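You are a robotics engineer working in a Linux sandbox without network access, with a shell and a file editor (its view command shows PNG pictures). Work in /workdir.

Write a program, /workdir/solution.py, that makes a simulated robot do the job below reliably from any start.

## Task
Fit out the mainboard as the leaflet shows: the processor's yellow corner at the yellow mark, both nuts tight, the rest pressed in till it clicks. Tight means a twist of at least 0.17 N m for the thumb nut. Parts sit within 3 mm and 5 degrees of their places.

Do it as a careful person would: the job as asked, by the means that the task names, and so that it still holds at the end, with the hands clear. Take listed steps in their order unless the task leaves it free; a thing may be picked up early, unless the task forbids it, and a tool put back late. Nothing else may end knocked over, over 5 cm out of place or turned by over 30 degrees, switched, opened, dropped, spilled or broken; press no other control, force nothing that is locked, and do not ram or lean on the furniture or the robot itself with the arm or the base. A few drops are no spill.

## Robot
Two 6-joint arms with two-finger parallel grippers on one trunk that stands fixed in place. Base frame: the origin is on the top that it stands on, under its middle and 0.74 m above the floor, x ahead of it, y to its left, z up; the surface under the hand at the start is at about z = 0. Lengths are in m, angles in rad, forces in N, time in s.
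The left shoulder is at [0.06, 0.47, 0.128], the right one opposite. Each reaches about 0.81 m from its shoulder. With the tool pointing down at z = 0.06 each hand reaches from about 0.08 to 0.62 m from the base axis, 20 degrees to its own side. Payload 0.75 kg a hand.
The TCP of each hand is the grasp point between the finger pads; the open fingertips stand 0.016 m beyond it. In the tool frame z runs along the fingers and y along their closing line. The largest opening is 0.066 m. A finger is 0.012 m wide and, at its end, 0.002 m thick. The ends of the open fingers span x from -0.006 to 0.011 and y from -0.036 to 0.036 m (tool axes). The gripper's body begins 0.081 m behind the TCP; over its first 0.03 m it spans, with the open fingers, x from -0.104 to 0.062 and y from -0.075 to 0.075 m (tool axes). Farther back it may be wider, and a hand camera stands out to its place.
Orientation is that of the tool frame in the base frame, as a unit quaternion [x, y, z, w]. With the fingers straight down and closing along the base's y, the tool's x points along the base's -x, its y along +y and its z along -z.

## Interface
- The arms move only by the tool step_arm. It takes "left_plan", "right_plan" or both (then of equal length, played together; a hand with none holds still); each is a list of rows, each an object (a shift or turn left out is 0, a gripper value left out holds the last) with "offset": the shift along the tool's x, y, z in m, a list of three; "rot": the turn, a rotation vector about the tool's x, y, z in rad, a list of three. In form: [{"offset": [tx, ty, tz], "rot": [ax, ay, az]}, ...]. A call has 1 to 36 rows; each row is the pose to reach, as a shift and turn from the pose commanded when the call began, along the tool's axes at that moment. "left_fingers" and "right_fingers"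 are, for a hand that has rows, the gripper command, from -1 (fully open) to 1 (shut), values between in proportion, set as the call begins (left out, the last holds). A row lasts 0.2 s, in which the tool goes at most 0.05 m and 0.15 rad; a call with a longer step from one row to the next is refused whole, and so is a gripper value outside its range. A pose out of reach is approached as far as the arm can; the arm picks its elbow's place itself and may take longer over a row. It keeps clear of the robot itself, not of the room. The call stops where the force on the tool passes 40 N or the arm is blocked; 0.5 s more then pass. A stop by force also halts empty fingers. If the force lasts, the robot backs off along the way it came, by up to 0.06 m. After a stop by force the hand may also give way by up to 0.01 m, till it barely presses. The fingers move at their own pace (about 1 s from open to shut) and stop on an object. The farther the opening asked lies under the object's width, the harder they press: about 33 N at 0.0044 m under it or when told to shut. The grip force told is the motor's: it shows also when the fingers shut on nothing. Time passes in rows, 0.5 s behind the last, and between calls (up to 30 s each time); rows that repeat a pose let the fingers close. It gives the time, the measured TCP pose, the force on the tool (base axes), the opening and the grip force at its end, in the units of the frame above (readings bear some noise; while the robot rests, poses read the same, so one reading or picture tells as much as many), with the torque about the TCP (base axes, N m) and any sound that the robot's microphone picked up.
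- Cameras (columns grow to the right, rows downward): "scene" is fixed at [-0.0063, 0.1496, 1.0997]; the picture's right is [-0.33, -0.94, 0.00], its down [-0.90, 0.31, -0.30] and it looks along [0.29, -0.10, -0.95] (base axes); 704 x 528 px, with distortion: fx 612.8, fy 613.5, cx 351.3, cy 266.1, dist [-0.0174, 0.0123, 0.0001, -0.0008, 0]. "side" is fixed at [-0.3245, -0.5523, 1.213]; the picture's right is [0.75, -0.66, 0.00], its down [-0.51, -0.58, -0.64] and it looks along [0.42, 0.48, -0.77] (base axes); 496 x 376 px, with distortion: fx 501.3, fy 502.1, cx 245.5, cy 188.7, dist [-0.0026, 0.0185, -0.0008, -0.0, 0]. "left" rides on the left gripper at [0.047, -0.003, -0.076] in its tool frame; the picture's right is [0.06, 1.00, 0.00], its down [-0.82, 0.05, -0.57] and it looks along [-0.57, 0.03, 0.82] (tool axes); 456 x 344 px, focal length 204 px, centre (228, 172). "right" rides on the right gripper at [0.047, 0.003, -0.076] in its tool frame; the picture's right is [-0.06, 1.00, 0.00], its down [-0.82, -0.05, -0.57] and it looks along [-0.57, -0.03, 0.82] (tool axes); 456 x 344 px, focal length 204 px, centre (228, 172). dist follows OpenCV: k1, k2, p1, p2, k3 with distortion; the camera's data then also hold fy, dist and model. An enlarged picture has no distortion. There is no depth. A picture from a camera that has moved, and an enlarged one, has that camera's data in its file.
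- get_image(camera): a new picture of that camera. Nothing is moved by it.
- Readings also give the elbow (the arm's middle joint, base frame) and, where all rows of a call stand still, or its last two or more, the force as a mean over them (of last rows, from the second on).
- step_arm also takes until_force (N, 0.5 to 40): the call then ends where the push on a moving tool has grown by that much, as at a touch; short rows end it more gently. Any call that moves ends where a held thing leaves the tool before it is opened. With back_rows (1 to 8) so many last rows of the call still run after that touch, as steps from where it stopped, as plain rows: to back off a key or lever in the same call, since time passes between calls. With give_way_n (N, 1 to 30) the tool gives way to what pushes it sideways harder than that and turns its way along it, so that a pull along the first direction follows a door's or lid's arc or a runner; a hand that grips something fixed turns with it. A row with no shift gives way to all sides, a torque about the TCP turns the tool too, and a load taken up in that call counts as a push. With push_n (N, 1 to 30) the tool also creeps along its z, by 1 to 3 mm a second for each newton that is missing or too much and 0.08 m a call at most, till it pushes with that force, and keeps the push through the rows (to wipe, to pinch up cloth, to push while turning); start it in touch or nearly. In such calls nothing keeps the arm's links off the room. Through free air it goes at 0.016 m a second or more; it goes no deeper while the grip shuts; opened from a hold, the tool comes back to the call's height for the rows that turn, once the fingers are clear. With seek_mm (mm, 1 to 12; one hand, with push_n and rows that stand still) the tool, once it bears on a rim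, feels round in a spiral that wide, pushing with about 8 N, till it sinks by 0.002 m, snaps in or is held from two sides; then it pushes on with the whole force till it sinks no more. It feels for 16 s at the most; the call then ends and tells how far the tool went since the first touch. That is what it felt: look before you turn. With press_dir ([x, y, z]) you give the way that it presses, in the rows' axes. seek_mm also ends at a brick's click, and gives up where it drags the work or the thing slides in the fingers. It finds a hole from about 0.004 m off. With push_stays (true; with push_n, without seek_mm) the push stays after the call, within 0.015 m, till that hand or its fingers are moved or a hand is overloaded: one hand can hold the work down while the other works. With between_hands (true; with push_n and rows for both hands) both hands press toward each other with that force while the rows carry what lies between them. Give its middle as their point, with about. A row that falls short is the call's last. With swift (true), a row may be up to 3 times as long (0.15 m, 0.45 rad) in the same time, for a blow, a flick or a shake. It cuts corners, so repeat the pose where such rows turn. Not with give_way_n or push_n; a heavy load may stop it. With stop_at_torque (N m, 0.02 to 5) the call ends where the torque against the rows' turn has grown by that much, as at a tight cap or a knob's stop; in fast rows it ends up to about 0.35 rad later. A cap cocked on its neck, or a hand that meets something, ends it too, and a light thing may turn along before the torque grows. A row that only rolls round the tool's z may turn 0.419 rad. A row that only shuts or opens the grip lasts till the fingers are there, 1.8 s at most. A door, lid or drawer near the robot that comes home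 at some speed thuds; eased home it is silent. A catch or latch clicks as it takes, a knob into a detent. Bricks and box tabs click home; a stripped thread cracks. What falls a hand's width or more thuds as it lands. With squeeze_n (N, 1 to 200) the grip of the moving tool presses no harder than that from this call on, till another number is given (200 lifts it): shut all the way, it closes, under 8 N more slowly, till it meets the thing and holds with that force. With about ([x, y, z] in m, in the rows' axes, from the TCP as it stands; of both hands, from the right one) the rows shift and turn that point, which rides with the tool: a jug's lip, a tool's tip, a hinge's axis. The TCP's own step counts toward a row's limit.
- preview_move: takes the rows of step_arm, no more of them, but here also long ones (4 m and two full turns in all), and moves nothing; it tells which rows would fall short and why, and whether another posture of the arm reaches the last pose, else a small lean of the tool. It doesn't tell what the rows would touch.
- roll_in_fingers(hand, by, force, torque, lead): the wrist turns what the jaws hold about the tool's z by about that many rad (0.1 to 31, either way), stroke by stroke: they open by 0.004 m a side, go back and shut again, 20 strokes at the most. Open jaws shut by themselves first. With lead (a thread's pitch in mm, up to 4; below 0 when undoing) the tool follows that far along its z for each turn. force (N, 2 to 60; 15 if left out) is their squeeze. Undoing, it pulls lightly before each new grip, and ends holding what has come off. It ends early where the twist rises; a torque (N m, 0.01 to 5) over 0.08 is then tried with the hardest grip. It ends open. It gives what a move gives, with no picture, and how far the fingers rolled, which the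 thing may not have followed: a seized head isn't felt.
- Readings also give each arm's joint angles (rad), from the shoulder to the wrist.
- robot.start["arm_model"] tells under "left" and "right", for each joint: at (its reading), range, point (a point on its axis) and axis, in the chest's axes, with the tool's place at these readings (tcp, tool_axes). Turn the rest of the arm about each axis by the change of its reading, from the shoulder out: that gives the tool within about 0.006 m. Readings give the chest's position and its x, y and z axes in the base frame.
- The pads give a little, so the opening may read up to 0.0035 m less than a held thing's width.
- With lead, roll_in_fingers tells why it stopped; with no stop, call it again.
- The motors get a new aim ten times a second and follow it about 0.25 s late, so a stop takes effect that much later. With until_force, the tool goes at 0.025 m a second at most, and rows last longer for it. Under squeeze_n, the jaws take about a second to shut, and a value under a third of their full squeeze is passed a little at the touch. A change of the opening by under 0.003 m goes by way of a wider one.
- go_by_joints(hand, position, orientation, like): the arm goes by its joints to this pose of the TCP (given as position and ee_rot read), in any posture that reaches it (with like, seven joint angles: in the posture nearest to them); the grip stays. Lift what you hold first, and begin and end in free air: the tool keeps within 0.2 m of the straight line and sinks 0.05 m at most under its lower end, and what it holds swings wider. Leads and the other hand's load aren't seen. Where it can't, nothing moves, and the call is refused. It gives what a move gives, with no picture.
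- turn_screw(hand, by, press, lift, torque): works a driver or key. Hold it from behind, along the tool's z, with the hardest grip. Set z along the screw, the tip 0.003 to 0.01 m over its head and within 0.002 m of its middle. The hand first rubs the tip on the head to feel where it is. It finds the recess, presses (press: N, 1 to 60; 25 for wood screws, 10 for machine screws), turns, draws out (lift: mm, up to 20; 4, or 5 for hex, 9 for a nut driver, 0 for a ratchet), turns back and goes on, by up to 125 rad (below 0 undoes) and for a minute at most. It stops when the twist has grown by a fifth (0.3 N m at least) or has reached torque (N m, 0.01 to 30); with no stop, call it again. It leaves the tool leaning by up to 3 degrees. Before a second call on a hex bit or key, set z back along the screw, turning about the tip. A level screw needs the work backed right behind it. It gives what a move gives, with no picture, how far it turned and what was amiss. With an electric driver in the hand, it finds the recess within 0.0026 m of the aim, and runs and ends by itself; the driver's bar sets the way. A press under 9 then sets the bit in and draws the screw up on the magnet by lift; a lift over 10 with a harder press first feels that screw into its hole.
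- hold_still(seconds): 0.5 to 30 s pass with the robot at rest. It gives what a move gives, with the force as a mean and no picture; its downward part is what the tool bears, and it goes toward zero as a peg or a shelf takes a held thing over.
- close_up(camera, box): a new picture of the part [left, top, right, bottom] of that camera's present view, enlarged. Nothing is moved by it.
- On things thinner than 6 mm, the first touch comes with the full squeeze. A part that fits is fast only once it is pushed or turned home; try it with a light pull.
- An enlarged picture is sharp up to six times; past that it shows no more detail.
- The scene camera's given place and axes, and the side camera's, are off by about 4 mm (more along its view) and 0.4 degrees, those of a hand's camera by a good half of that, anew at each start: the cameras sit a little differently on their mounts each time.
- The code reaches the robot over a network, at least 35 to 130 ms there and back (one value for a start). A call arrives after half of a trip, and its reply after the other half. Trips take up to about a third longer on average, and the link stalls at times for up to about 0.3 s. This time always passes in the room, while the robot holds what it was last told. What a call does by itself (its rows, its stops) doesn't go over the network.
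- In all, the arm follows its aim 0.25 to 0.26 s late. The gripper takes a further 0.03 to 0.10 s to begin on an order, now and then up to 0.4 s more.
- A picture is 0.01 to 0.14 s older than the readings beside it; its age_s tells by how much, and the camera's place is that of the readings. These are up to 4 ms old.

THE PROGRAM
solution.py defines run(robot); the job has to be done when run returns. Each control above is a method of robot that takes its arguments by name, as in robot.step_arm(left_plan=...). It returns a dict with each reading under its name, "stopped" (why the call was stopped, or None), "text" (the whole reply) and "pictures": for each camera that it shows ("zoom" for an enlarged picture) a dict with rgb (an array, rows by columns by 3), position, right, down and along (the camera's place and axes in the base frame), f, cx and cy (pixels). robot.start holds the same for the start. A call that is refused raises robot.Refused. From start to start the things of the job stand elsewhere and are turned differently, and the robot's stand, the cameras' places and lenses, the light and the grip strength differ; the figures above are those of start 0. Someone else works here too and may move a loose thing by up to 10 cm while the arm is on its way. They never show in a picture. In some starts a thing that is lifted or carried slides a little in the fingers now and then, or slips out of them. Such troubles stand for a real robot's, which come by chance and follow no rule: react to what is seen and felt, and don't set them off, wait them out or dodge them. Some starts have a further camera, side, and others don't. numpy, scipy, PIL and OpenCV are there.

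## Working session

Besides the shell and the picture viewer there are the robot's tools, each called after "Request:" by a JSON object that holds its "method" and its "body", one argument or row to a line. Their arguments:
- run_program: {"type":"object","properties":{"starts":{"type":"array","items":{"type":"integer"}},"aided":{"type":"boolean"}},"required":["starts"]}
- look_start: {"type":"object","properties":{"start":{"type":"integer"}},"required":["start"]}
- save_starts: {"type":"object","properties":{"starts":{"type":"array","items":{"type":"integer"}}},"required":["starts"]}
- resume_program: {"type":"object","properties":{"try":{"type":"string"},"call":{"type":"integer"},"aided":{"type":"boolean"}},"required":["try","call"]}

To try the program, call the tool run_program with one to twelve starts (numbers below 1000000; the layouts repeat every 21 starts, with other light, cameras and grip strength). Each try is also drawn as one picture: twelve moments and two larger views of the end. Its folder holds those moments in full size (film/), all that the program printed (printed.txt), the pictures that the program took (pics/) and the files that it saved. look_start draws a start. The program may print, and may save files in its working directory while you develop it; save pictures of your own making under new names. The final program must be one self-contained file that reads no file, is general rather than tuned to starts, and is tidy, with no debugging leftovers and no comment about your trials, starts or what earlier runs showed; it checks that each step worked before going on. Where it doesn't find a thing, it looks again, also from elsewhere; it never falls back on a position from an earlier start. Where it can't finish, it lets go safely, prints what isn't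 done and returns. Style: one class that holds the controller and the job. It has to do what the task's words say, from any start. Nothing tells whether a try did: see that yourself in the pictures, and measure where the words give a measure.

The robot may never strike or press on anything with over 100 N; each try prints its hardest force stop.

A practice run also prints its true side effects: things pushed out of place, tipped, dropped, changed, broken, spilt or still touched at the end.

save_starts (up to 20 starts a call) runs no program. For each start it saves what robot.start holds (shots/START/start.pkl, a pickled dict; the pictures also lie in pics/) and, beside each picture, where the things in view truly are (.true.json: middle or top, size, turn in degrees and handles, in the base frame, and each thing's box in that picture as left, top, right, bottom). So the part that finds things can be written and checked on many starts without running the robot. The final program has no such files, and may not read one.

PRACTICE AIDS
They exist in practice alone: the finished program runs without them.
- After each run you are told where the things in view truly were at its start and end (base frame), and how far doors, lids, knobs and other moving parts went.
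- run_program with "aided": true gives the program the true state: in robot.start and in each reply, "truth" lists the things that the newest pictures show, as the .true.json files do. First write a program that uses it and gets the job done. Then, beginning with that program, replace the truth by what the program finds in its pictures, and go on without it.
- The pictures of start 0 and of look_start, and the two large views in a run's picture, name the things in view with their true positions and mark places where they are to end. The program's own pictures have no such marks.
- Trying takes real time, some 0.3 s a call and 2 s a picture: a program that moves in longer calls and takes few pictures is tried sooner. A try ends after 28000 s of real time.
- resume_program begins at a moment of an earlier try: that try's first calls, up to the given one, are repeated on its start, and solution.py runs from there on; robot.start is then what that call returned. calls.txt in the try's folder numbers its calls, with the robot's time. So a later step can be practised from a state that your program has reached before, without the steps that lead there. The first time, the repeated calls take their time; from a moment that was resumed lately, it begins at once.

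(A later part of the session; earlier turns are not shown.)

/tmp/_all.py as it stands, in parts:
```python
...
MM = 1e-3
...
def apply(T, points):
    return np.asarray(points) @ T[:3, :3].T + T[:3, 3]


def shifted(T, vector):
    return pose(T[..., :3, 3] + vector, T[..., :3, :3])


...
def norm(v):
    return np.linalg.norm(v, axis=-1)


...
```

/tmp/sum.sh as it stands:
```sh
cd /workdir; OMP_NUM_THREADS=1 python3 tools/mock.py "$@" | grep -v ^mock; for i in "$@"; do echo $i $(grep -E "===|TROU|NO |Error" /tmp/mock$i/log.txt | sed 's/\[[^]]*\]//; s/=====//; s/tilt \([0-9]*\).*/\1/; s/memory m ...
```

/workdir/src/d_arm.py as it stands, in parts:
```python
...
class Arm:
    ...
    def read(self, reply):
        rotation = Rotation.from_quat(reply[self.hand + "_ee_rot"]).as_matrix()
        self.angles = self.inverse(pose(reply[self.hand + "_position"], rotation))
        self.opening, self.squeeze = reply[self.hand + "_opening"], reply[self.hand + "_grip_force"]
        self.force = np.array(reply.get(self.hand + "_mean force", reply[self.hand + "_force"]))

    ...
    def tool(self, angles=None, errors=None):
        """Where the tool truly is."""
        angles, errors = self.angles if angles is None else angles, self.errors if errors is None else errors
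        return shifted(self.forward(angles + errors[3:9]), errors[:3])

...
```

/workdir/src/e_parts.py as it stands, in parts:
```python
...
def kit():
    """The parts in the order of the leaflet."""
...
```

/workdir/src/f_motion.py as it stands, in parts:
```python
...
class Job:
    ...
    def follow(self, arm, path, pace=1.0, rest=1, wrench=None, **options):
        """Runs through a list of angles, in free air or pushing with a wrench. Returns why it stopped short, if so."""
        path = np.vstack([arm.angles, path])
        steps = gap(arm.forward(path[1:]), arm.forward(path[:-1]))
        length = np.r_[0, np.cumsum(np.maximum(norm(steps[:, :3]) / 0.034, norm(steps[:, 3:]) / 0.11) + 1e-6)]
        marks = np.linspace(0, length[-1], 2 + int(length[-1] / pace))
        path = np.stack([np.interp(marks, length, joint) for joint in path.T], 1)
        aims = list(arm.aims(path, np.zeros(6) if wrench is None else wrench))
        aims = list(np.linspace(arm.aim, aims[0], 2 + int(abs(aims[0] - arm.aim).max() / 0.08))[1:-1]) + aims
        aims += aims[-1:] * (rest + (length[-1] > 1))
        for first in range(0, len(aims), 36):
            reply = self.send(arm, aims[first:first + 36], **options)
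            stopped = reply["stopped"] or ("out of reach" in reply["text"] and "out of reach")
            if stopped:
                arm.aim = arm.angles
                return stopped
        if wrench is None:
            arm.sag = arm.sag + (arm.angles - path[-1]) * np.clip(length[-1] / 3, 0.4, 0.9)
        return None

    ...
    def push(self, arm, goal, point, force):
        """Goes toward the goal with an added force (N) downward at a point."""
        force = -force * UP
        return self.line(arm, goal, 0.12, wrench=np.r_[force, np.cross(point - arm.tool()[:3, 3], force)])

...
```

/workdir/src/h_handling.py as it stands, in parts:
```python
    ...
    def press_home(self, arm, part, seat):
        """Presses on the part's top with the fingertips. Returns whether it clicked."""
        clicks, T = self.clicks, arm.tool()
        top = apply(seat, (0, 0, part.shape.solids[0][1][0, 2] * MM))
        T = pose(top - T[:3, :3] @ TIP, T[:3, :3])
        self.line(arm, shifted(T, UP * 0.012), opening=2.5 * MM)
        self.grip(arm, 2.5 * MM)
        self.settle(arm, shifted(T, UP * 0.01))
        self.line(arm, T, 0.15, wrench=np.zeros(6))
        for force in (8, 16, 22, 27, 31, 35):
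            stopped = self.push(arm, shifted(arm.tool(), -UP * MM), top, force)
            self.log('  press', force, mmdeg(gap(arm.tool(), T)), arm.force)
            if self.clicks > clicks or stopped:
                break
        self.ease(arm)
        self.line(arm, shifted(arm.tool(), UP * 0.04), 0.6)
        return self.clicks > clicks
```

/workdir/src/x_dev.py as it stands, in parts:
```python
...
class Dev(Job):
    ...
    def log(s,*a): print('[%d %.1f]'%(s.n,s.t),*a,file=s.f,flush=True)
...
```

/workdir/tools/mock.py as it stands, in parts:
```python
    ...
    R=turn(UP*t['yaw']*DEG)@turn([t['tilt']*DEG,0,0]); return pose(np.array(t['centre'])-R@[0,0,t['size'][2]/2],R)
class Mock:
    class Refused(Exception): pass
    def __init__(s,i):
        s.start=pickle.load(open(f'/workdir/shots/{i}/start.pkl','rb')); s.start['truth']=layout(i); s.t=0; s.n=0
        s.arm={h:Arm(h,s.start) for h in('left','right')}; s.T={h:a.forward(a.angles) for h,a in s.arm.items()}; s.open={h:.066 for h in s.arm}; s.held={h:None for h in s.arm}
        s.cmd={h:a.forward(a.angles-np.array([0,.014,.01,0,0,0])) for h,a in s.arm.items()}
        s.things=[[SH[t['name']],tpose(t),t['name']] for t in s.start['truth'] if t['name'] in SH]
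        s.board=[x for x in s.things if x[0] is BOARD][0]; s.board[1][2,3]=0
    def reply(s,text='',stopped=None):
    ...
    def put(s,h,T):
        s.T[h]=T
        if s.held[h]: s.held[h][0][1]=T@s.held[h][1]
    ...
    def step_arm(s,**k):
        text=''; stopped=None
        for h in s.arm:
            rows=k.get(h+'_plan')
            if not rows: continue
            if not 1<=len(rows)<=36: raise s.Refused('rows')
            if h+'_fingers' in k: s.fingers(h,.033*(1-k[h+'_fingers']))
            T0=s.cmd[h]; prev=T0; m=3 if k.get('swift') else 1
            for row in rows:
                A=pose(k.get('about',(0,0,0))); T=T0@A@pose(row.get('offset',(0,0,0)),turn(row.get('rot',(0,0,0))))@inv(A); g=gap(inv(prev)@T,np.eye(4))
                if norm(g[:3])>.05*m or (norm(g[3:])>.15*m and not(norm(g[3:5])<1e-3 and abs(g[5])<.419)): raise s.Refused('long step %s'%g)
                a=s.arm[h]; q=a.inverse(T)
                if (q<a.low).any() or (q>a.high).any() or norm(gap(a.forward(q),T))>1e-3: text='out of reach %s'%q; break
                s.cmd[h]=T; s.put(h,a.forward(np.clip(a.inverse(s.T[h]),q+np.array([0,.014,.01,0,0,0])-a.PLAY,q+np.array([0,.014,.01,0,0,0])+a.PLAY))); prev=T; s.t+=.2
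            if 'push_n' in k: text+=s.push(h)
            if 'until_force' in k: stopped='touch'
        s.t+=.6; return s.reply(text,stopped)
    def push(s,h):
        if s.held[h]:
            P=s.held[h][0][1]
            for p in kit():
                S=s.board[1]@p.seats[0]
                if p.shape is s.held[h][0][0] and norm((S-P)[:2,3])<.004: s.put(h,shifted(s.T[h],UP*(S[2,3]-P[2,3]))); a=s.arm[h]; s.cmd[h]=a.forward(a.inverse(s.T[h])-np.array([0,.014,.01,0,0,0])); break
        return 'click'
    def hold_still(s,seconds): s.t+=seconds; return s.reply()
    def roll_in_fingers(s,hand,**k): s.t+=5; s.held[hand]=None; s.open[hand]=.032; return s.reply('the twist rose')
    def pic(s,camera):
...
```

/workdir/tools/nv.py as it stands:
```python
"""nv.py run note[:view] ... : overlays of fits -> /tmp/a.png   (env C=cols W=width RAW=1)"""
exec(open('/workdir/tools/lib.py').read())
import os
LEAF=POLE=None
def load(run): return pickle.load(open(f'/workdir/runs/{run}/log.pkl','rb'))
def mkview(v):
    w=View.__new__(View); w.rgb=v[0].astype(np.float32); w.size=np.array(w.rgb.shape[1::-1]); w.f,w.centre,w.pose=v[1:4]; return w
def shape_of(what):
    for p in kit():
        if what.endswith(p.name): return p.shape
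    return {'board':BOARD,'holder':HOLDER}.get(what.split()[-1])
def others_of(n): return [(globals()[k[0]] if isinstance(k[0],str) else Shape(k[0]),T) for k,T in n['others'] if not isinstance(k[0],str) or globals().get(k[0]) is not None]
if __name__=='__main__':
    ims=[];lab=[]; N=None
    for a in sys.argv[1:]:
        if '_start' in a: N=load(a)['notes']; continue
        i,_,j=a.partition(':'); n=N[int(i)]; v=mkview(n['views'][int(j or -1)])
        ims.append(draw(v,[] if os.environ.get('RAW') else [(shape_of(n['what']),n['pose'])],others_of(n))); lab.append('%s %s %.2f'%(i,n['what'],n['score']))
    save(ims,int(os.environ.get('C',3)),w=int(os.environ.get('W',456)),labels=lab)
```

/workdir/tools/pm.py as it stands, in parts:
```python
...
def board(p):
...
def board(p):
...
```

```bash
cd /workdir && tail -5 /tmp/mock4/log.txt | cut -c1-200;  tail -3 /tmp/mock12/log.txt | cut -c1-200; grep -E "touch|sink|press|at grasp|off" /tmp/mock12/log.txt | head -24 | cut -c1-120
```

```text
[338 377.0]   press 31 [-29.51  69.78 -94.01  18.36   7.54  -0.63] [0 0 0]
[339 378.0]   press 35 [ -40.95   96.27 -116.59   24.54   10.23    0.22] [0 0 0]
[344 382.4] fit 70 board score 0.80 count 99 sd [0.2 0.2 0.2 0.2 0.2 0.2]
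[344 382.4] fit 71 seated boot stick score 0.80 count 99 sd [0.2 0.2 0.2 0.2 0.2 0.2]
[344 382.4] SEATED  boot stick [-0.41 -0.25 -3.38 -0.09  0.13  0.04] []
                                                                                               ^^^^^^^^^^^^^^^^^^^^^^^^^^^^^^^^^
Mock.Refused: long step [ 0.03  0.01  0.04 -0.08  0.1   0.09]

[24 32.0] at grasp [ 0.  0. -0. -0. -0.  0.]
[32 42.2] at grasp [ 0.83 -0.18  0.49 -0.03 -0.12 -0.  ]
[37 50.2] off [  0.24  -0.04 -24.81   0.    -0.06  -0.01]
[40 51.4] off [-0.01 -0.04  0.02 -0.01  0.    0.01]
[41 52.4] off [-0.01 -0.04  0.02 -0.01  0.    0.01]
[44 55.6] touch [0. 0.] [ 0.07 -0.15 16.71 -0.04 -0.02 -0.02] [0 0 0]
[45 56.6]   sink 0 [ 0.18 -0.27 12.41 -0.08 -0.05 -0.02] [0 0 0]
[46 57.6]   sink 0 [ 0.18 -0.27  8.12 -0.08 -0.05 -0.02] [0 0 0]
[47 58.6]   sink 0 [ 0.19 -0.27  5.12 -0.08 -0.06 -0.02] [0 0 0]
[48 59.6]   sink 0 [ 0.19 -0.27  3.12 -0.08 -0.06 -0.02] [0 0 0]
[49 60.6]   sink 0 [ 0.19 -0.27  1.33 -0.08 -0.06 -0.02] [0 0 0]
[50 61.6]   sink 0 [ 0.19 -0.28 -0.46 -0.08 -0.06 -0.02] [0 0 0]
[51 62.6]   sink 0 [ 0.19 -0.28 -2.25 -0.08 -0.06 -0.02] [0 0 0]
[52 63.6]   sink 0 [ 0.19 -0.28 -4.04 -0.08 -0.06 -0.02] [0 0 0]
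[63 74.2] at grasp [ 0.01  0.    0.01  0.   -0.   -0.01]
[68 80.8] off [  0.   0. -25.   0.  -0.   0.]
[71 82.0] off [ 0.  0.  0.  0. -0.  0.]
[72 83.0] off [ 0.  0.  0.  0. -0.  0.]
[75 86.2] touch [0. 0.] [-0.24 -0.04  1.8  -0.01  0.06 -0.  ] [0 0 0]
[76 87.2]   sink 0 [-0.46 -0.08 -0.07 -0.02  0.12 -0.  ] [0 0 0]
[77 88.2]   sink 0 [-0.43 -0.07 -1.92 -0.02  0.11 -0.  ] [0 0 0]
[78 89.2]   sink 0 [-0.44 -0.07 -3.78 -0.02  0.11 -0.  ] [0 0 0]
[86 98.0]   press 8 [-2.31  2.64 -8.84  0.86  0.75  0.  ] [0 0 0]
[87 99.0]   press 16 [ -7.59   8.71 -27.     2.75   2.39   0.  ] [0 0 0]
```

```bash
cd /workdir && python3 - <<'EOF'
def sub(path,old,new,count=1):
    s=open(path).read(); assert old in s,(path,old); open(path,'w').write(s.replace(old,new,count))
sub('src/f_motion.py','.max() / 0.08))','.max() / 0.025))')
sub('src/h_handling.py','''            if self.clicks > clicks or stopped:
                break
        self.ease''','''            if self.clicks > clicks or stopped or arm.tool()[2, 3] < T[2, 3] - 3 * MM:
                break
        self.ease''')
sub('tools/mock.py','''            if 'push_n' in k: text+=s.push(h)''','''            text+=s.push(h)''')
s=open('tools/mock.py').read()
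a=s.index('    def push(s,h):'); b=s.index('    def hold_still')
s=s[:a]+'''    def push(s,h):
        if s.held[h]:
            P=s.held[h][0][1]
            for p in KIT:
                S=s.board[1]@p.seats[0]
                if p.shape is s.held[h][0][0] and norm((S-P)[:2,3])<.006 and P[2,3]<S[2,3]+1e-4:
                    s.put(h,shifted(s.T[h],(S-P)[:3,3])); return 'heard: snap' if p.force else ''
        return ''
'''+s[b:]
s=s.replace('class Mock:','KIT=kit()\nclass Mock:')
open('tools/mock.py','w').write(s)
EOF
python3 tools/build.py src/x_dev.py /tmp/x3.py; bash /tmp/sum.sh 4 12
```

```text
1100 lines
4 processor 0 cooler 0 beeper 0 fan 0 first ram 12 second ram 0 network card 0 heat sink 6 boot stick 17
12 processor 0 cooler 0 beeper 0 fan 0 first ram 23 second ram 6 sound card 0 heat sink 0 boot stick 23
```

Request:
{"method": "run_program", "body": {
  "starts": [4,12,16],
  "aided": true
}}

```text
start 4: the program ran to its end; ended at 470 s after 369 calls; force stops 0; side effects: rig sink is still touched; picture: runs/020_start4/film.png
truly, at the start (base frame, m): mainboard test rig middle [0.269, 0.185, 0.026], turned -89.0 degrees; processor middle [0.285, 0.343, 0.017], turned -80.0 degrees; processor cooler middle [0.297, 0.481, 0.021], turned -97.0 degrees; thumb nut middle [0.473, 0.323, 0.008], turned -121.0 degrees; thumb nut middle [0.434, 0.432, 0.008], turned 133.0 degrees; cooler fan middle [0.525, 0.468, 0.008], turned 151.0 degrees; memory module middle [0.388, 0.02, 0.028], turned -96.0 degrees; memory module middle [0.384, -0.02, 0.028], turned -96.0 degrees; network card middle [0.296, 0.0, 0.038], turned -96.0 degrees; sound card middle [0.393, -0.106, 0.006], turned -180.0 degrees; chip heat sink middle [0.419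, 0.348, 0.008], turned 28.0 degrees; boot stick middle [0.38, -0.055, 0.029], turned -96.0 degrees; beeper middle [0.072, 0.245, 0.007], turned 167.0 degrees; card holder middle [0.355, -0.007, 0.008], turned -96.0 degrees; ball top middle [0.334, -0.145, 0.016], turned -96.0 degrees; small orange button middle [0.395, -0.185, 0.015], turned -90.0 degrees
truly, at the end (base frame, m): mainboard test rig middle [0.269, 0.185, 0.026], turned -89.0 degrees; processor middle [0.291, 0.207, 0.026], turned -89.0 degrees; processor cooler middle [0.29, 0.208, 0.05], turned -88.0 degrees; thumb nut middle [0.473, 0.323, 0.008], turned -121.0 degrees; thumb nut middle [0.434, 0.432, 0.008], turned 133.0 degrees; cooler fan middle [0.29, 0.208, 0.073], turned 92.0 degrees; memory module middle [0.289, 0.11, 0.041], turned -89.0 degrees; memory module middle [0.29, 0.155, 0.038], turned -88.0 degrees; network card middle [0.22, 0.221, 0.05], turned -89.0 degrees; sound card middle [0.393, -0.106, 0.006], turned -180.0 degrees; chip heat sink middle [0.202, 0.147, 0.035], turned -89.0 degrees; boot stick middle [0.38, -0.056, 0.029], turned -96.0 degrees; beeper middle [0.239, 0.163, 0.029], turned -180.0 degrees; processor rest middle [0.285, 0.343, 0.007], turned -80.0 degrees; card holder middle [0.355, -0.007, 0.008], turned -96.0 degrees; ball top middle [0.334, -0.145, 0.016], turned -96.0 degrees

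start 12: the program ran to its end; ended at 96 s after 63 calls; force stops 0; side effects: none; picture: runs/020_start12/film.png
truly, at the start (base frame, m): mainboard test rig middle [0.347, 0.144, 0.026], turned 2.0 degrees; processor middle [0.186, 0.354, 0.017], turned -63.0 degrees; processor cooler middle [0.298, 0.417, 0.021], turned -86.0 degrees; thumb nut middle [0.36, 0.319, 0.008], turned 170.0 degrees; thumb nut middle [0.458, 0.347, 0.008], turned 109.0 degrees; cooler fan middle [0.45, 0.473, 0.008], turned -121.0 degrees; memory module middle [0.378, -0.014, 0.028], turned -88.0 degrees; memory module middle [0.379, -0.053, 0.028], turned -88.0 degrees; network card middle [0.197, 0.183, 0.006], turned -90.0 degrees; sound card middle [0.249, -0.047, 0.038], turned -88.0 degrees; chip heat sink middle [0.269, 0.497, 0.008], turned 0.0 degrees; boot stick middle [0.38, -0.089, 0.029], turned -88.0 degrees; beeper middle [0.243, 0.33, 0.007], turned -40.0 degrees; arcade stick case middle [0.33, -0.44, 0.026], turned -90.0 degrees; leaflet middle [0.629, -0.44, 0.133], turned -90.0 degrees; shaft sleeve middle [0.395, -0.25, 0.016], turned -90.0 degrees
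truly, at the end (base frame, m): mainboard test rig middle [0.347, 0.144, 0.026], turned 2.0 degrees; processor middle [0.324, 0.165, 0.026], turned 2.0 degrees; processor cooler middle [0.297, 0.418, 0.021], turned -89.0 degrees; thumb nut middle [0.36, 0.319, 0.008], turned 170.0 degrees; thumb nut middle [0.458, 0.347, 0.008], turned 109.0 degrees; cooler fan middle [0.45, 0.473, 0.008], turned -121.0 degrees; memory module middle [0.378, -0.014, 0.028], turned -88.0 degrees; memory module middle [0.379, -0.053, 0.028], turned -88.0 degrees; network card middle [0.197, 0.183, 0.006], turned -90.0 degrees; sound card middle [0.249, -0.047, 0.038], turned -88.0 degrees; chip heat sink middle [0.269, 0.497, 0.008], turned 0.0 degrees; boot stick middle [0.38, -0.089, 0.029], turned -88.0 degrees; beeper middle [0.243, 0.33, 0.007], turned -40.0 degrees; card holder middle [0.349, -0.044, 0.008], turned -88.0 degrees; processor rest middle [0.186, 0.354, 0.007], turned -63.0 degrees; leaflet middle [0.629, 0.17, 0.133], turned -90.0 degrees

start 16: the program ran to its end; ended at 553 s after 465 calls; force stops 1, the hardest at 42 N; side effects: none; picture: runs/020_start16/film.png
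truly, at the start (base frame, m): mainboard test rig middle [0.264, 0.17, 0.026], turned 173.0 degrees; processor middle [0.254, 0.336, 0.017], turned -89.0 degrees; processor cooler middle [0.439, 0.1, 0.021], turned -12.0 degrees; thumb nut middle [0.327, 0.378, 0.008], turned -54.0 degrees; thumb nut middle [0.421, 0.453, 0.008], turned 97.0 degrees; cooler fan middle [0.248, 0.458, 0.008], turned 164.0 degrees; memory module middle [0.376, -0.044, 0.028], turned -96.0 degrees; memory module middle [0.373, -0.083, 0.028], turned -96.0 degrees; network card middle [0.284, -0.064, 0.038], turned -96.0 degrees; sound card middle [0.188, -0.043, 0.006], turned -130.0 degrees; chip heat sink middle [0.441, 0.277, 0.008], turned 22.0 degrees; boot stick middle [0.369, -0.119, 0.029], turned -96.0 degrees; beeper middle [0.363, 0.506, 0.007], turned -97.0 degrees; arcade stick case middle [0.33, -0.44, 0.026], turned -90.0 degrees; leaflet middle [0.629, -0.44, 0.133], turned -90.0 degrees; shaft sleeve middle [0.395, -0.25, 0.016], turned -90.0 degrees
truly, at the end (base frame, m): mainboard test rig middle [0.264, 0.17, 0.026], turned 173.0 degrees; processor middle [0.283, 0.145, 0.026], turned 173.0 degrees; processor cooler middle [0.283, 0.146, 0.05], turned -7.0 degrees; thumb nut middle [0.327, 0.378, 0.008], turned -54.0 degrees; thumb nut middle [0.421, 0.453, 0.008], turned 97.0 degrees; cooler fan middle [0.283, 0.146, 0.073], turned 83.0 degrees; memory module middle [0.192, 0.158, 0.042], turned 173.0 degrees; memory module middle [0.223, 0.155, 0.042], turned 173.0 degrees; network card middle [0.306, 0.213, 0.052], turned 173.0 degrees; sound card middle [0.188, -0.043, 0.006], turned -130.0 degrees; chip heat sink middle [0.236, 0.242, 0.029], turned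 173.0 degrees; boot stick middle [0.199, 0.245, 0.046], turned 174.0 degrees; beeper middle [0.247, 0.202, 0.029], turned -157.0 degrees; processor rest middle [0.254, 0.336, 0.007], turned -89.0 degrees; arcade stick case middle [0.33, -0.44, 0.026], turned -90.0 degrees; card holder middle [0.344, -0.07, 0.008], turned -95.0 degrees
```

```bash
cd /workdir && cat > tools/lg.sh <<'EOF'
# lg.sh run pattern [cut] : compact log
grep -E "$2" /workdir/runs/$1/log.txt | grep -v "None | stops so far" | sed 's/^\[\([0-9]*\) [0-9.]*\]/\1/; s/ count [0-9]* sd.*//; s/\([0-9]\.[0-9]\)[0-9]*/\1/g; s/  */ /g; s/\[ /[/g; s/ \]/]/g; s/reply step_arm//; s/the commanded pose is now the measured one//g; s/stops so far.*//' | cut -c1-${3:-120}
EOF
bash tools/lg.sh 020_start4 '====|touch|sink|press|snap|SEATED|TROU|FAIL|STIFF' 105 | head -120
```

```text
19 ===== processor tilt 0.0
39 touch [0. 0.] [0.1 -0.2 2.2 0.0 -0.3 0.0] [-0.2 1. 10.1]
40 sink 0 [0.1 -0.2 2.2 0.0 -0.3 0.0] [-2.3 2.7 9.7]
43 touch [0. 0.] [1.5 0.4 2.5 0.1 -0.2 -0.1] [-1.3 0. 7.7]
46 touch [0. 0.] [1.2 0.4 3.1 0.3 -0.4 0.0] [-1.1 1. 8.]
49 touch [0. 0.] [-0.3 0.5 2.7 0.5 -0.2 -0.1] [-2. 0.6 9.]
50 sink 0 [-0.4 0.2 2.3 0.4 -0.1 -0.2] [-3.5 3.5 5.7]
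65 touch [-0.0 0.2] [1.6 0.7 3.3 0.1 -0.3 0.1] [-1.2 1.2 7.]
68 touch [0.0 0.8] [-0.5 0.3 2.5 0.2 -0.1 -0.0] [-0.3 -0.8 8.7]
69 sink 0 [-0.5 0.4 2.5 0.2 -0.1 -0.0] [-1.9 1.4 7.8]
72 touch [0.4 0.0] [-0.2 0.0 2.6 0.0 -0.2 0.0] [-0.8 1.7 4.5]
73 sink 0 [-0.3 0.0 2.6 -0.0 -0.2 0.0] [-1.1 1.2 4.3]
76 touch [0.2 0.2] [-0.4 0.3 2.9 0.2 -0.1 -0.1] [-0.2 0.9 8.]
77 sink 0 [-0.4 0.3 2.9 0.2 -0.1 -0.1] [-0.9 3.1 4.7]
93 touch [1.4 -0.2] [1.9 0.9 2.5 -0.1 -0.2 0.2] [-2.9 -0.2 5.8]
96 touch [0.3 -0.8] [1.2 1.8 2.8 0.2 -0.2 0.0] [-0.1 0.1 7.1]
99 touch [-2.5 0.6] [-0.5 -2.5 2.8 0.1 -0.1 -0.0] [-0.9 -0.3 10.2]
100 sink 0 [-0.4 -2.4 2.7 0.1 -0.1 -0.0] [-0.9 1.6 8.4]
103 touch [0.8 -0.7] [0.5 0.5 2.4 0.1 -0.0 -0.1] [-0.7 0.6 4.5]
104 sink 0 [0.4 0.4 2.3 0.1 -0.0 -0.1] [-1.5 2.9 4.5]
105 FAILED
111 SEATED processor [0.3 0.1 -0.3 1.3 1.4 0.0] ([0.2, 0.2, 0.0], -89.0, 0)
111 ===== cooler tilt 0.0
133 touch [0. 0.] [-0.3 -0.5 17.5 -0.1 0.2 -0.0] [1.2 -0.3 0.7]
134 sink 0 [-0.0 -0.4 14.1 -0.1 0.1 -0.0] [0.3 -0.7 0.4]
135 sink 0 [0.1 -0.1 11.0 -0.1 0.1 -0.0] [0.6 -0.9 0.3]
136 sink 0 [0.3 -0.1 8.7 -0.1 0.1 -0.0] [0.6 -0.4 0.3]
137 sink 0 [-0.7 -0.9 7.6 -0.1 0.2 -0.0] [0.7 0.2 1.]
143 SEATED cooler [-0.6 -0.3 0.6 -0.4 0.0 -0.0] ([0.2, 0.2, 0.0], -89.0, 0)
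143 ===== beeper tilt 0.0
164 touch [0. 0.] [0.1 0.4 3.7 -0.1 -0.0 -0.0] [-0.3 0.2 2.1]
165 sink 0 [0.2 0.3 3.3 -0.1 -0.1 -0.0] [-0.1 -0.6 1.7]
166  None | heard: snap
166 sink 5 [0.5 -0.2 0.8 -0.2 -0.1 -0.0] [0.7 -1.6 8.1]
172 SEATED beeper [0.4 -0.5 1.6 -0.4 -0.1 -0.0] ([0.2, 0.1, 0.0], -180.0, 0)
172 ===== fan tilt 0.0
194 touch [0. 0.] [0.0 0.0 4. 0.2 -0.2 0.0] [0.5 0.2 2.]
195 sink 0 [-0.1 -0.1 2.9 0.1 -0.1 0.0] [0.4 -0.1 2.1]
196 sink 0 [-0.0 -0.0 2.7 0.1 -0.1 0.0] [0.6 0.1 2.7]
197  None | heard: snap
197 sink 5 [0.2 0.1 -0.2 0.3 -0.3 0.0] [-1.4 -0.1 4.4]
203 SEATED fan [0.6 0.2 0.0 -0.2 0.0 0.0] ([0.2, 0.2, 0.0], 92.0, 0)
203 ===== first memory module tilt 12.0
228 touch [0. 0.] [0.6 1.1 7.7 0.3 -0.1 -0.2] [-0.4 1.7 8.2]
231 touch [0. 0.] [0.6 0.2 7.5 0.2 -0.3 -0.0] [-1.5 2.4 10.1]
232 sink 0 [0.5 0.3 7.4 0.2 -0.3 -0.0] [-0.3 1. 9.1]
233 sink 5 [0.3 0.4 7.2 0.3 -0.2 -0.1] [-1.6 0.9 14.4]
234 sink 10 [0.1 0.5 6.5 0.4 -0.4 -0.1] [-0.6 1.1 19.]
235 sink 15 [-0.5 0. 5.0 0.3 -0.1 0.3] [-2.8 6. 18.2]
236 sink 15 [-0.3 0. 4.9 0.3 -0.1 0.0] [-2.8 1.6 24.3]
237 sink 20 [-0.3 0. 4.9 0.3 -0.2 -0.0] [-2.7 2.9 26.3]
238 sink 25 [-0.3 -0.0 4.8 0.2 -0.2 -0.1] [-2. 2.2 29.7]
239 sink 30 [-0.4 -0.0 4.7 0.2 -0.2 0.0] [-2.5 3.6 31.6]
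248 press 8 [-1.6 2.6 -6.8 0.5 0.5 0.2] [-0.6 1.2 1.4]
253 SEATED first memory module [0.1 -0.8 -0.0 0.4 0.2 -0.0] ([0.2, 0.1, 0.0], -89.0, 23)
253 ===== second memory module tilt 0.0
276 touch [0. 0.] [-0.5 0.5 7.0 -0.0 0.1 -0.0] [-0.4 2.6 7.2]
277 sink 0 [-0.6 0.5 6.9 -0.0 0.1 -0.0] [-0.9 1.3 6.8]
278 sink 5 [-0.7 0.5 6.2 -0.0 0.1 -0.0] [-0.5 1.2 11.4]
279 sink 10 [-0.6 0.8 5.7 -0.0 0.1 -0.0] [-1.4 3.2 16.2]
280 sink 15 [-0.6 0.5 5.2 -0.1 0.2 -0.0] [-1.7 1.8 20.9]
281 sink 20 [-0.8 0.3 5.0 -0.1 0.2 -0.0] [0.6 -0.7 22.]
282 sink 25 [-0.8 0.2 4.7 -0.1 0.2 -0.0] [-2.5 4.5 27.8]
283 sink 30 [-0.7 0.1 4.1 -0.1 0.2 -0.0] [-2.1 3.3 32.]
292 press 8 [-0.0 -2.7 3.3 -1.0 -0.1 0.1] [1.2 -1.6 12.9]
293 press 16 [-0.0 -3.5 3.3 -1.3 -0.2 0.1] [1.5 -3. 21.8]
294 press 22 [-0.1 -4.5 3.3 -1.6 -0.2 0.0] [-0.3 -1.1 24.5]
295 press 27 [-0.0 -5.8 3.0 -1.9 -0.3 0.1] [0.9 -2.4 29.7]
296 press 31 [-0.2 -6.9 2.8 -2.2 -0.5 0.0] [0.3 -0.7 33.3]
297 press 35 [0.0 -8.9 2.1 -2.8 -0.6 0.0] [2.2 -4.5 32.4]
302 SEATED second memory module [3.2 -0.3 2.8 -0.0 1.4 0.] ([0.2, 0.1, 0.0], -89.0, 7)
302 ===== network card tilt 0.0
324 touch [0. 0.] [0.5 -0.4 7.0 -0.1 0.1 0.0] [-1.8 2.3 11.5]
325 sink 0 [0.6 -0.1 7.0 0.0 0.1 0.0] [-1.8 3.2 11.]
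326 sink 5 [0.7 -0.3 6.9 -0.1 -0.0 0.0] [-2.3 4.4 15.8]
327 sink 10 [0.7 -0.2 6.9 -0.1 -0.0 0.0] [-1.5 2.8 18.6]
328 sink 15 [0.2 -0.0 6.5 -0.1 0.1 0.0] [-2.5 5.9 24.8]
331 touch [0. 0.] [1.4 0.3 7.1 0.0 -0.2 0.0] [-1. 1.4 11.9]
334 touch [0. 0.] [0.4 -0.0 6.5 -0.0 -0.3 0.0] [-1.9 1.7 14.4]
335 sink 0 [0.4 -0.0 6.5 -0.0 -0.3 0.0] [-0.6 1. 13.1]
336 sink 5 [0.4 -0.0 6.4 -0.0 -0.3 0.0] [-2.2 3.8 15.3]
337 sink 10 [0.4 -0.0 6.4 -0.0 -0.3 0.0] [-3.1 3.5 21.4]
338 sink 15 [0.2 0.0 6.2 -0.1 -0.3 0.0] [0. 3.3 26.5]
341 touch [0. 0.] [-0.5 -0.1 7.3 0.0 -0.2 0.0] [-0.6 0.8 8.2]
342 sink 0 [-0.5 -0.1 7.2 0.0 -0.2 0.0] [-1.6 0.8 7.1]
343 sink 5 [-0.5 -0.1 7.0 0.0 -0.2 0.0] [-0.5 0.9 10.7]
344 sink 10 [-0.5 -0.1 6.1 0.0 -0.2 0.0] [0.5 -0.6 15.]
345 sink 15 [-0.6 -0.0 5.4 -0.0 -0.1 0.0] [0.3 -0.3 17.8]
346 sink 20 [-0.5 -0.0 4.6 0.0 -0.2 0.0] [-0.1 -0.2 23.3]
347  None | heard: snap
347 sink 25 [-0.4 -0.0 2.4 -0.1 -0.0 0.0] [1.4 -3.1 25.6]
353 SEATED network card [-0.6 0.9 3.9 1. -0.0 0.2] ([0.2, 0.2, 0.0], -89.0, 1)
353 ===== heat sink tilt 6.0
355 fit 70 heat sink score 0.7
357 fit 71 heat sink score 0.7
363 fit 72 held heat sink score 0.4
369 fit 74 held heat sink score 0.4
369 TROUBLE the board is not where it was seen
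```

```bash
cd /workdir && bash tools/lg.sh 020_start16 '====|touch|sink|press|snap|SEATED|TROU|FAIL|STIFF|stopped' 95 | awk '/=====/{p=($0~/memory|card|stick|sink/)} p' | grep -v "sink 0 " | head -90; bash tools/lg.sh 020_start12 '====|grip|grasp|fit|TROU' 95 | tail -7
```

```text
152 ===== first memory module tilt 29.9
176 touch [0. 0.] [-0.0 1.2 5.8 0.2 -0.1 -0.1] [-0.5 2.6 7.]
179 touch [0. 0.] [-0.7 1.6 5.5 0.1 -0.1 0.2] [-1. 2.6 8.2]
182 touch [0. 0.] [0.2 0.7 5.1 0.3 -0.0 -0.0] [-1.5 2.7 6.8]
184 sink 5 [0.3 0.5 4.1 0.3 -0.0 -0.2] [-0.4 4. 11.7]
185 sink 10 [0.3 0.5 3.9 0.3 0.1 -0.1] [0.3 4.2 14.7]
186 sink 15 [0.3 0.6 3.8 0.2 0.0 -0.2] [-1.5 4.1 18.9]
187 sink 20 [0.4 0.7 3.5 0.3 0.0 -0.4] [0. 2.3 25.7]
188 sink 25 [0.4 0.8 3.4 0.3 -0.0 -0.1] [-0.2 3.5 28.7]
189 sink 30 [0.4 0.8 3.1 0.2 0.2 -0.3] [2.6 -0.2 29.4]
199 press 8 [-3.5 3.6 -8.7 1.3 0.8 -1.0] [0.4 -0.5 2.6]
204 SEATED first memory module [-0.6 0.2 2.0 -0.0 -2.7 0.0] ([0.2, 0.1, 0.0], 173.0, 15)
204 ===== second memory module tilt 17.9
229 touch [0. 0.] [-0.2 2.1 5.9 0.0 -0.1 0.0] [-2.1 1.5 6.6]
232 touch [0. 0.] [0.2 -0.0 5.5 0.1 -0.1 -0.2] [-0.3 0.2 9.9]
234 sink 5 [0.0 0.5 5.4 0.4 -0.3 -0.2] [-2.3 3.9 14.2]
235 sink 10 [0.1 0.7 5.4 0.4 -0.3 -0.2] [-0.2 2.8 17.2]
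236 sink 15 [0.1 0.8 5.2 0.3 -0.2 -0.2] [-0.1 3.6 23.6]
239 touch [0. 0.] [0.2 -0.1 5.7 0.1 -0.0 -0.2] [-0.3 1.5 5.8]
241 sink 5 [0.4 0.1 5.6 0.3 -0.0 -0.3] [-0.1 -0.4 10.7]
242 sink 10 [0.4 0.2 5.6 0.2 0.0 -0.2] [0.8 0.1 12.4]
243 sink 15 [0.6 0.3 5.5 0.4 -0.1 -0.3] [0.6 -0.5 17.9]
246 touch [0. 0.] [-0.0 0.6 5.6 0.0 -0.0 -0.2] [-1.3 0.6 6.8]
248 sink 5 [-0.1 1.1 5.4 0.0 -0.3 -0.3] [-3.7 6.2 14.8]
249 sink 10 [-0.0 1.4 5.4 0.1 -0.3 -0.2] [-0.2 4.6 13.4]
250 sink 15 [-0.0 1.5 5.3 0.0 -0.2 -0.2] [0.4 4.1 24.8]
266 touch [1.3 -0.8] [-0.6 1.1 5.3 0.3 0.0 -0.0] [-2.5 3. 10.7]
268 sink 5 [-0.5 1.4 5.3 0.5 -0.0 -0.0] [-0.6 3.1 15.1]
269 sink 10 [-0.5 1.6 5.2 0.5 -0.0 -0.0] [-1.5 2.5 21.]
270 sink 15 [-0.3 1.6 4.8 0.4 -0.0 -0.0] [0. 2.7 26.6]
273 touch [0.0 -0.1] [0.1 1.0 5.5 0.2 -0.2 0.1] [0.8 0.9 6.8]
275 sink 5 [0.0 1.1 5.4 0.2 -0.2 0.1] [-0.6 1.6 11.8]
276 sink 10 [0.1 1.1 5.3 0.2 -0.2 0.1] [0.1 0.9 15.7]
277 sink 15 [0.1 1.0 5.2 0.2 -0.2 0.1] [-1.1 0. 19.2]
280 touch [0.9 0.8] [-0.1 -0.2 7.2 0.4 -0.0 0.1] [-2.2 2.2 10.4]
282 sink 5 [0.3 -0.4 5.0 0.4 -0.0 0.1] [-0.9 0.5 10.6]
283 sink 5 [0.3 -0.4 5.0 0.4 -0.0 0.1] [-0.7 1. 11.2]
284 sink 10 [0.1 -0.1 4.8 0.7 0.0 -0.0] [-1.4 2.8 20.5]
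285 sink 15 [0.1 -0.1 4.6 0.7 0.0 0.1] [-2.8 5.9 19.8]
286 sink 20 [0.1 -0.2 4.5 0.6 0.1 0.1] [-2.8 5.5 25.]
287 sink 25 [-0.0 -0.0 4.4 0.6 0.1 0.1] [-3.2 3.1 32.2]
288 sink 30 [0.1 -0.0 3.9 0.5 0.0 -0.1] [-2. 1.4 32.6]
298 press 8 [2.5 -2.6 5.4 -0.6 -0.8 -0.3] [0.6 1.5 12.8]
299 press 16 [2.4 -2.6 5.3 -0.6 -0.6 -0.4] [0. 2. 20.2]
300 press 22 [2.1 -2.7 5.1 -0.6 -0.9 -0.6] [-1. 2.8 26.9]
301 press 27 [2.5 -2.9 5.2 -0.6 -1.1 -0.8] [0.4 1.7 32.5]
302  stopped in row 2 (left hand): the force on the tool passed its limit at 42 N (the readings
302 press 31 [3.2 -2.7 5.9 -0.6 -1.3 -0.9] [-0.2 2.5 3.4]
307 SEATED second memory module [0.0 0.1 0.6 0.2 0.1 0.1] ([0.1, 0.1, 0.0], 173.0, 15)
307 ===== network card tilt 6.0
331 touch [0. 0.] [0.1 -0.3 5.5 0.1 0.2 0.0] [1.6 -1.6 5.8]
333 sink 5 [0.1 -0.2 5.3 0.2 0.3 -0.0] [0.9 -1. 12.1]
334 sink 10 [0.0 -0.1 5.2 0.4 0.4 -0.0] [0.1 -0.5 18.6]
335 sink 15 [0. -0.0 5.2 0.3 0.4 -0.0] [1.5 -1.1 18.9]
338 touch [0. 0.] [1.3 -0.2 7.0 0.0 -0.1 -0.0] [-2.6 2. 8.7]
341 touch [0. 0.] [-1.0 0.0 5.5 0.0 0.3 -0.1] [-0.7 0.2 5.4]
344 touch [0. 0.] [-1.2 0.5 6.6 0.0 0.2 -0.2] [-0.6 -0.5 2.4]
358 touch [-0.2 -0.1] [-0.0 0.1 5.8 -0.0 0.0 -0.0] [-0.1 0.3 8.8]
360 sink 5 [-0.1 0.2 5.7 0.1 0.4 -0.0] [0.4 -0.7 13.3]
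361 sink 10 [-0.1 0.3 5.7 0.1 0.4 -0.0] [-3.1 2.6 15.6]
362 sink 15 [-0.0 0.3 5.6 0.0 0.1 -0.1] [-4. 3.1 18.]
365 touch [-0.6 -0.8] [1.3 0.0 6.6 -0.1 -0.0 -0.0] [0.7 -0.6 5.1]
368 touch [-1.0 1.1] [0.3 0.3 6.2 0.3 0.3 -0.1] [0.9 0.1 2.5]
371 touch [-0.3 -0.2] [0.3 0.5 7.2 0.0 0.3 -0.0] [-0.2 0. 1.4]
373 sink 5 [0.2 -0.3 5.7 0.0 0.3 -0.1] [0.1 0. 8.8]
374 sink 5 [0.3 -0.3 5.7 0.0 0.3 -0.1] [-0.4 0.8 7.8]
375 sink 10 [0.4 -0.2 5.6 -0.0 0.4 -0.1] [0.2 0.6 12.4]
376 sink 15 [0.3 -0.1 5.5 -0.0 0.4 -0.1] [-0.2 1. 19.]
377 sink 20 [0.4 -0.1 5.4 -0.0 0.4 -0.1] [-0.1 -0.3 25.1]
378 sink 25 [0.5 -0.0 5.3 -0.0 0.4 -0.1] [-2.9 1. 26.1]
379 sink 30 [0.5 -0.0 5.2 -0.0 0.4 -0.1] [-0.3 1.3 31.8]
389 press 8 [2.4 -1.6 1.7 -0.3 -0.5 -0.1] [-0.7 0.7 11.]
390 press 16 [2.1 -2.1 1.3 -0.3 -0.6 -0.2] [0. 0.9 17.6]
391 press 22 [1.9 -2.7 1.3 -0.3 -0.6 -0.4] [0. -0.3 25.5]
392 press 27 [1.8 -3.0 1.2 -0.3 -0.6 -0.6] [0. -0.2 28.5]
393 press 31 [1.6 -3.7 0.9 -0.4 -0.7 -0.7] [0.1 -1.3 32.6]
394 press 35 [1.0 -4.6 0.1 -0.4 -0.7 -0.9] [0.4 0.2 33.3]
399 SEATED network card [0.6 0.4 4.5 -1.7 0.9 0.1] ([0.3, 0.2, 0.0], 173.0, 4)
399 ===== heat sink tilt 6.0
401 fit 70 heat sink score 0.7
403 fit 71 heat sink score 0.7
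411 fit 72 held heat sink score 0.5
417 fit 74 held heat sink score 0.4
424 touch [0. 0.] [-1.4 1.9 1.8 0.3 0.1 0.2] [-1.2 0.8 8.2]
427  None | heard: snap
427 touch [0. 0.] [0.0 0.1 0.1 0.1 0.0 -0.0] [0.5 0.3 6.2]
433 fit 77 seated heat sink score 0.4
433 SEATED heat sink [0.0 -0.6 0.8 -3.4 -0.0 -0.0] ([0.2, 0.2, 0.0], 173.0, 0)
433 ===== boot stick tilt 29.9
456 touch [0. 0.] [-0.4 0.5 10.1 -0.1 0.0 0.2] [1.1 0.5 7.6]
52 ===== cooler tilt 0.0
54 fit 14 cooler score 0.5
56 fit 15 cooler score 0.4
58 at grasp [0.4 -0.4 0.1 -0.1 0.3 0.2]
59 gripped 0.0 24.8 width 0.0
63 fit 16 held cooler score 0.0
63 TROUBLE it is no longer in the fingers
```

View /tmp/a.png

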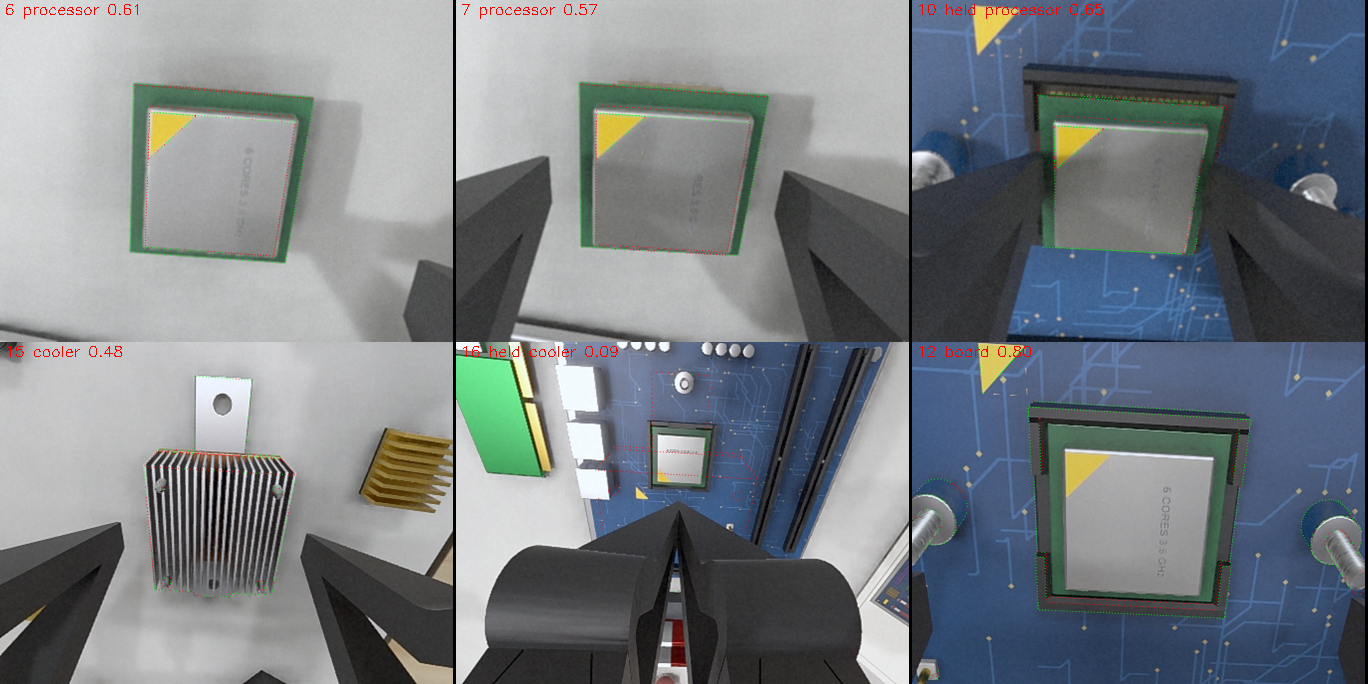

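```bash
cd /workdir && cat > tools/err.py <<'EOF'
"""err.py run... : fit errors (mm; world xyz) against the truth"""
exec(open('/workdir/tools/nv.py').read().split("if __name__")[0])
names={'processor':('processor',3),'cooler':('processor cooler',21.25),'nut':('thumb nut',8),'beeper':('beeper',6.5),'fan':('cooler fan',7.5),'module':('memory module',18),'network card':('network card',28),'sound card':('sound card',28),'sink':('chip heat sink',8.5),'stick':('boot stick',23.5)}
R={}
for run in sys.argv[1:]:
    L=load(run); B=None
    for i,n in enumerate(L['notes']):
        k=[k for k in names if n['what'].endswith(k)]
        if not k or n['score']<.25: continue
        nm,h=names[k[0]]; c=apply(n['pose'],(0,0,h*MM))
        t=[np.array(t['centre']) for m,t in L['truth'].get(nm,[]) if m==n['n']]
        if not t: continue
        e=min((c-x for x in t),key=norm)*1e3
        R.setdefault((k[0],n['what'].split()[0] if n['what'].startswith(('held','seated')) else 'lying'),{}).setdefault(run[-2:].strip('t'),[]).append(e[2])
for k in sorted(R): print(*k,' | '.join(r+': '+' '.join('%.1f'%x for x in v[:5]) for r,v in R[k].items()))
EOF
OMP_NUM_THREADS=1 python3 tools/err.py 020_start4 020_start12 020_start16 | cut -c1-170; grep -h gripped runs/020_start{4,12,16}/log.txt | cut -d' ' -f4,7 | tr '\n' ';'
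```

```text
beeper held 4: 2.4 1.3 | 16: 1.1 1.3
beeper lying 4: 2.3 1.9 | 16: 0.4 -0.6
beeper seated 4: 2.2 | 16: 1.6
cooler held 4: -0.8 -1.0 | 16: -0.2 -1.4
cooler lying 4: -0.2 -2.3 | 12: -0.2 -0.4 | 16: -1.2 -2.2
cooler seated 4: 0.5 | 16: 0.3
fan held 4: -0.0 0.1 | 16: 0.6 -0.2
fan lying 4: -1.6 -1.7 | 16: -0.6 -0.7
fan seated 4: -0.0 | 16: 0.2
module held 4: 1.5 1.6 0.2 0.6 | 16: 2.3 0.3 2.2 2.5 2.2
module lying 4: -0.0 0.1 -0.4 -0.6 | 16: 2.2 2.3 0.6 1.5
module seated 4: 0.3
network card held 4: 1.1 1.1 | 16: 1.8 2.0 1.9 1.3
network card lying 4: 0.6 0.4 | 16: 0.8 1.0
network card seated 4: 2.4 | 16: 1.0
processor held 4: 2.9 1.1 1.5 2.6 1.4 | 12: -0.6 -0.3 | 16: -0.3 0.0
processor lying 4: -0.5 -0.3 | 12: -0.3 -0.1 | 16: -0.5 -0.3
processor seated 4: -0.6 | 12: -0.6 | 16: -0.3
sink held 4: 0.2 0.1 | 16: -0.1 0.4
sink lying 4: -0.3 -0.2 | 16: -0.7 -0.4
sink seated 16: 0.4
stick held 16: 4.0 4.3
stick lying 16: 4.9 5.7
stick seated 16: 6.5
0.0363 0.03;0.0515 0.052000000000000005;0.0127 0.0136;0.0487 0.0498;0.0059 0.0067;0.0059 0.0067;0.0077 0.0081;0.0267 0.027899999999999998;0.0364 0.03;0.0516 0.052000000000000005;0.0298 0.03;0.0515 0.052000000000000005;0.0125 0.0136;0.0488 0.0498;0.0059 0.0067;0.0059 0.0067;0.0079 0.0081;0.0268 0.027899999999999998;0.0069 0.007200000000000001;
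```

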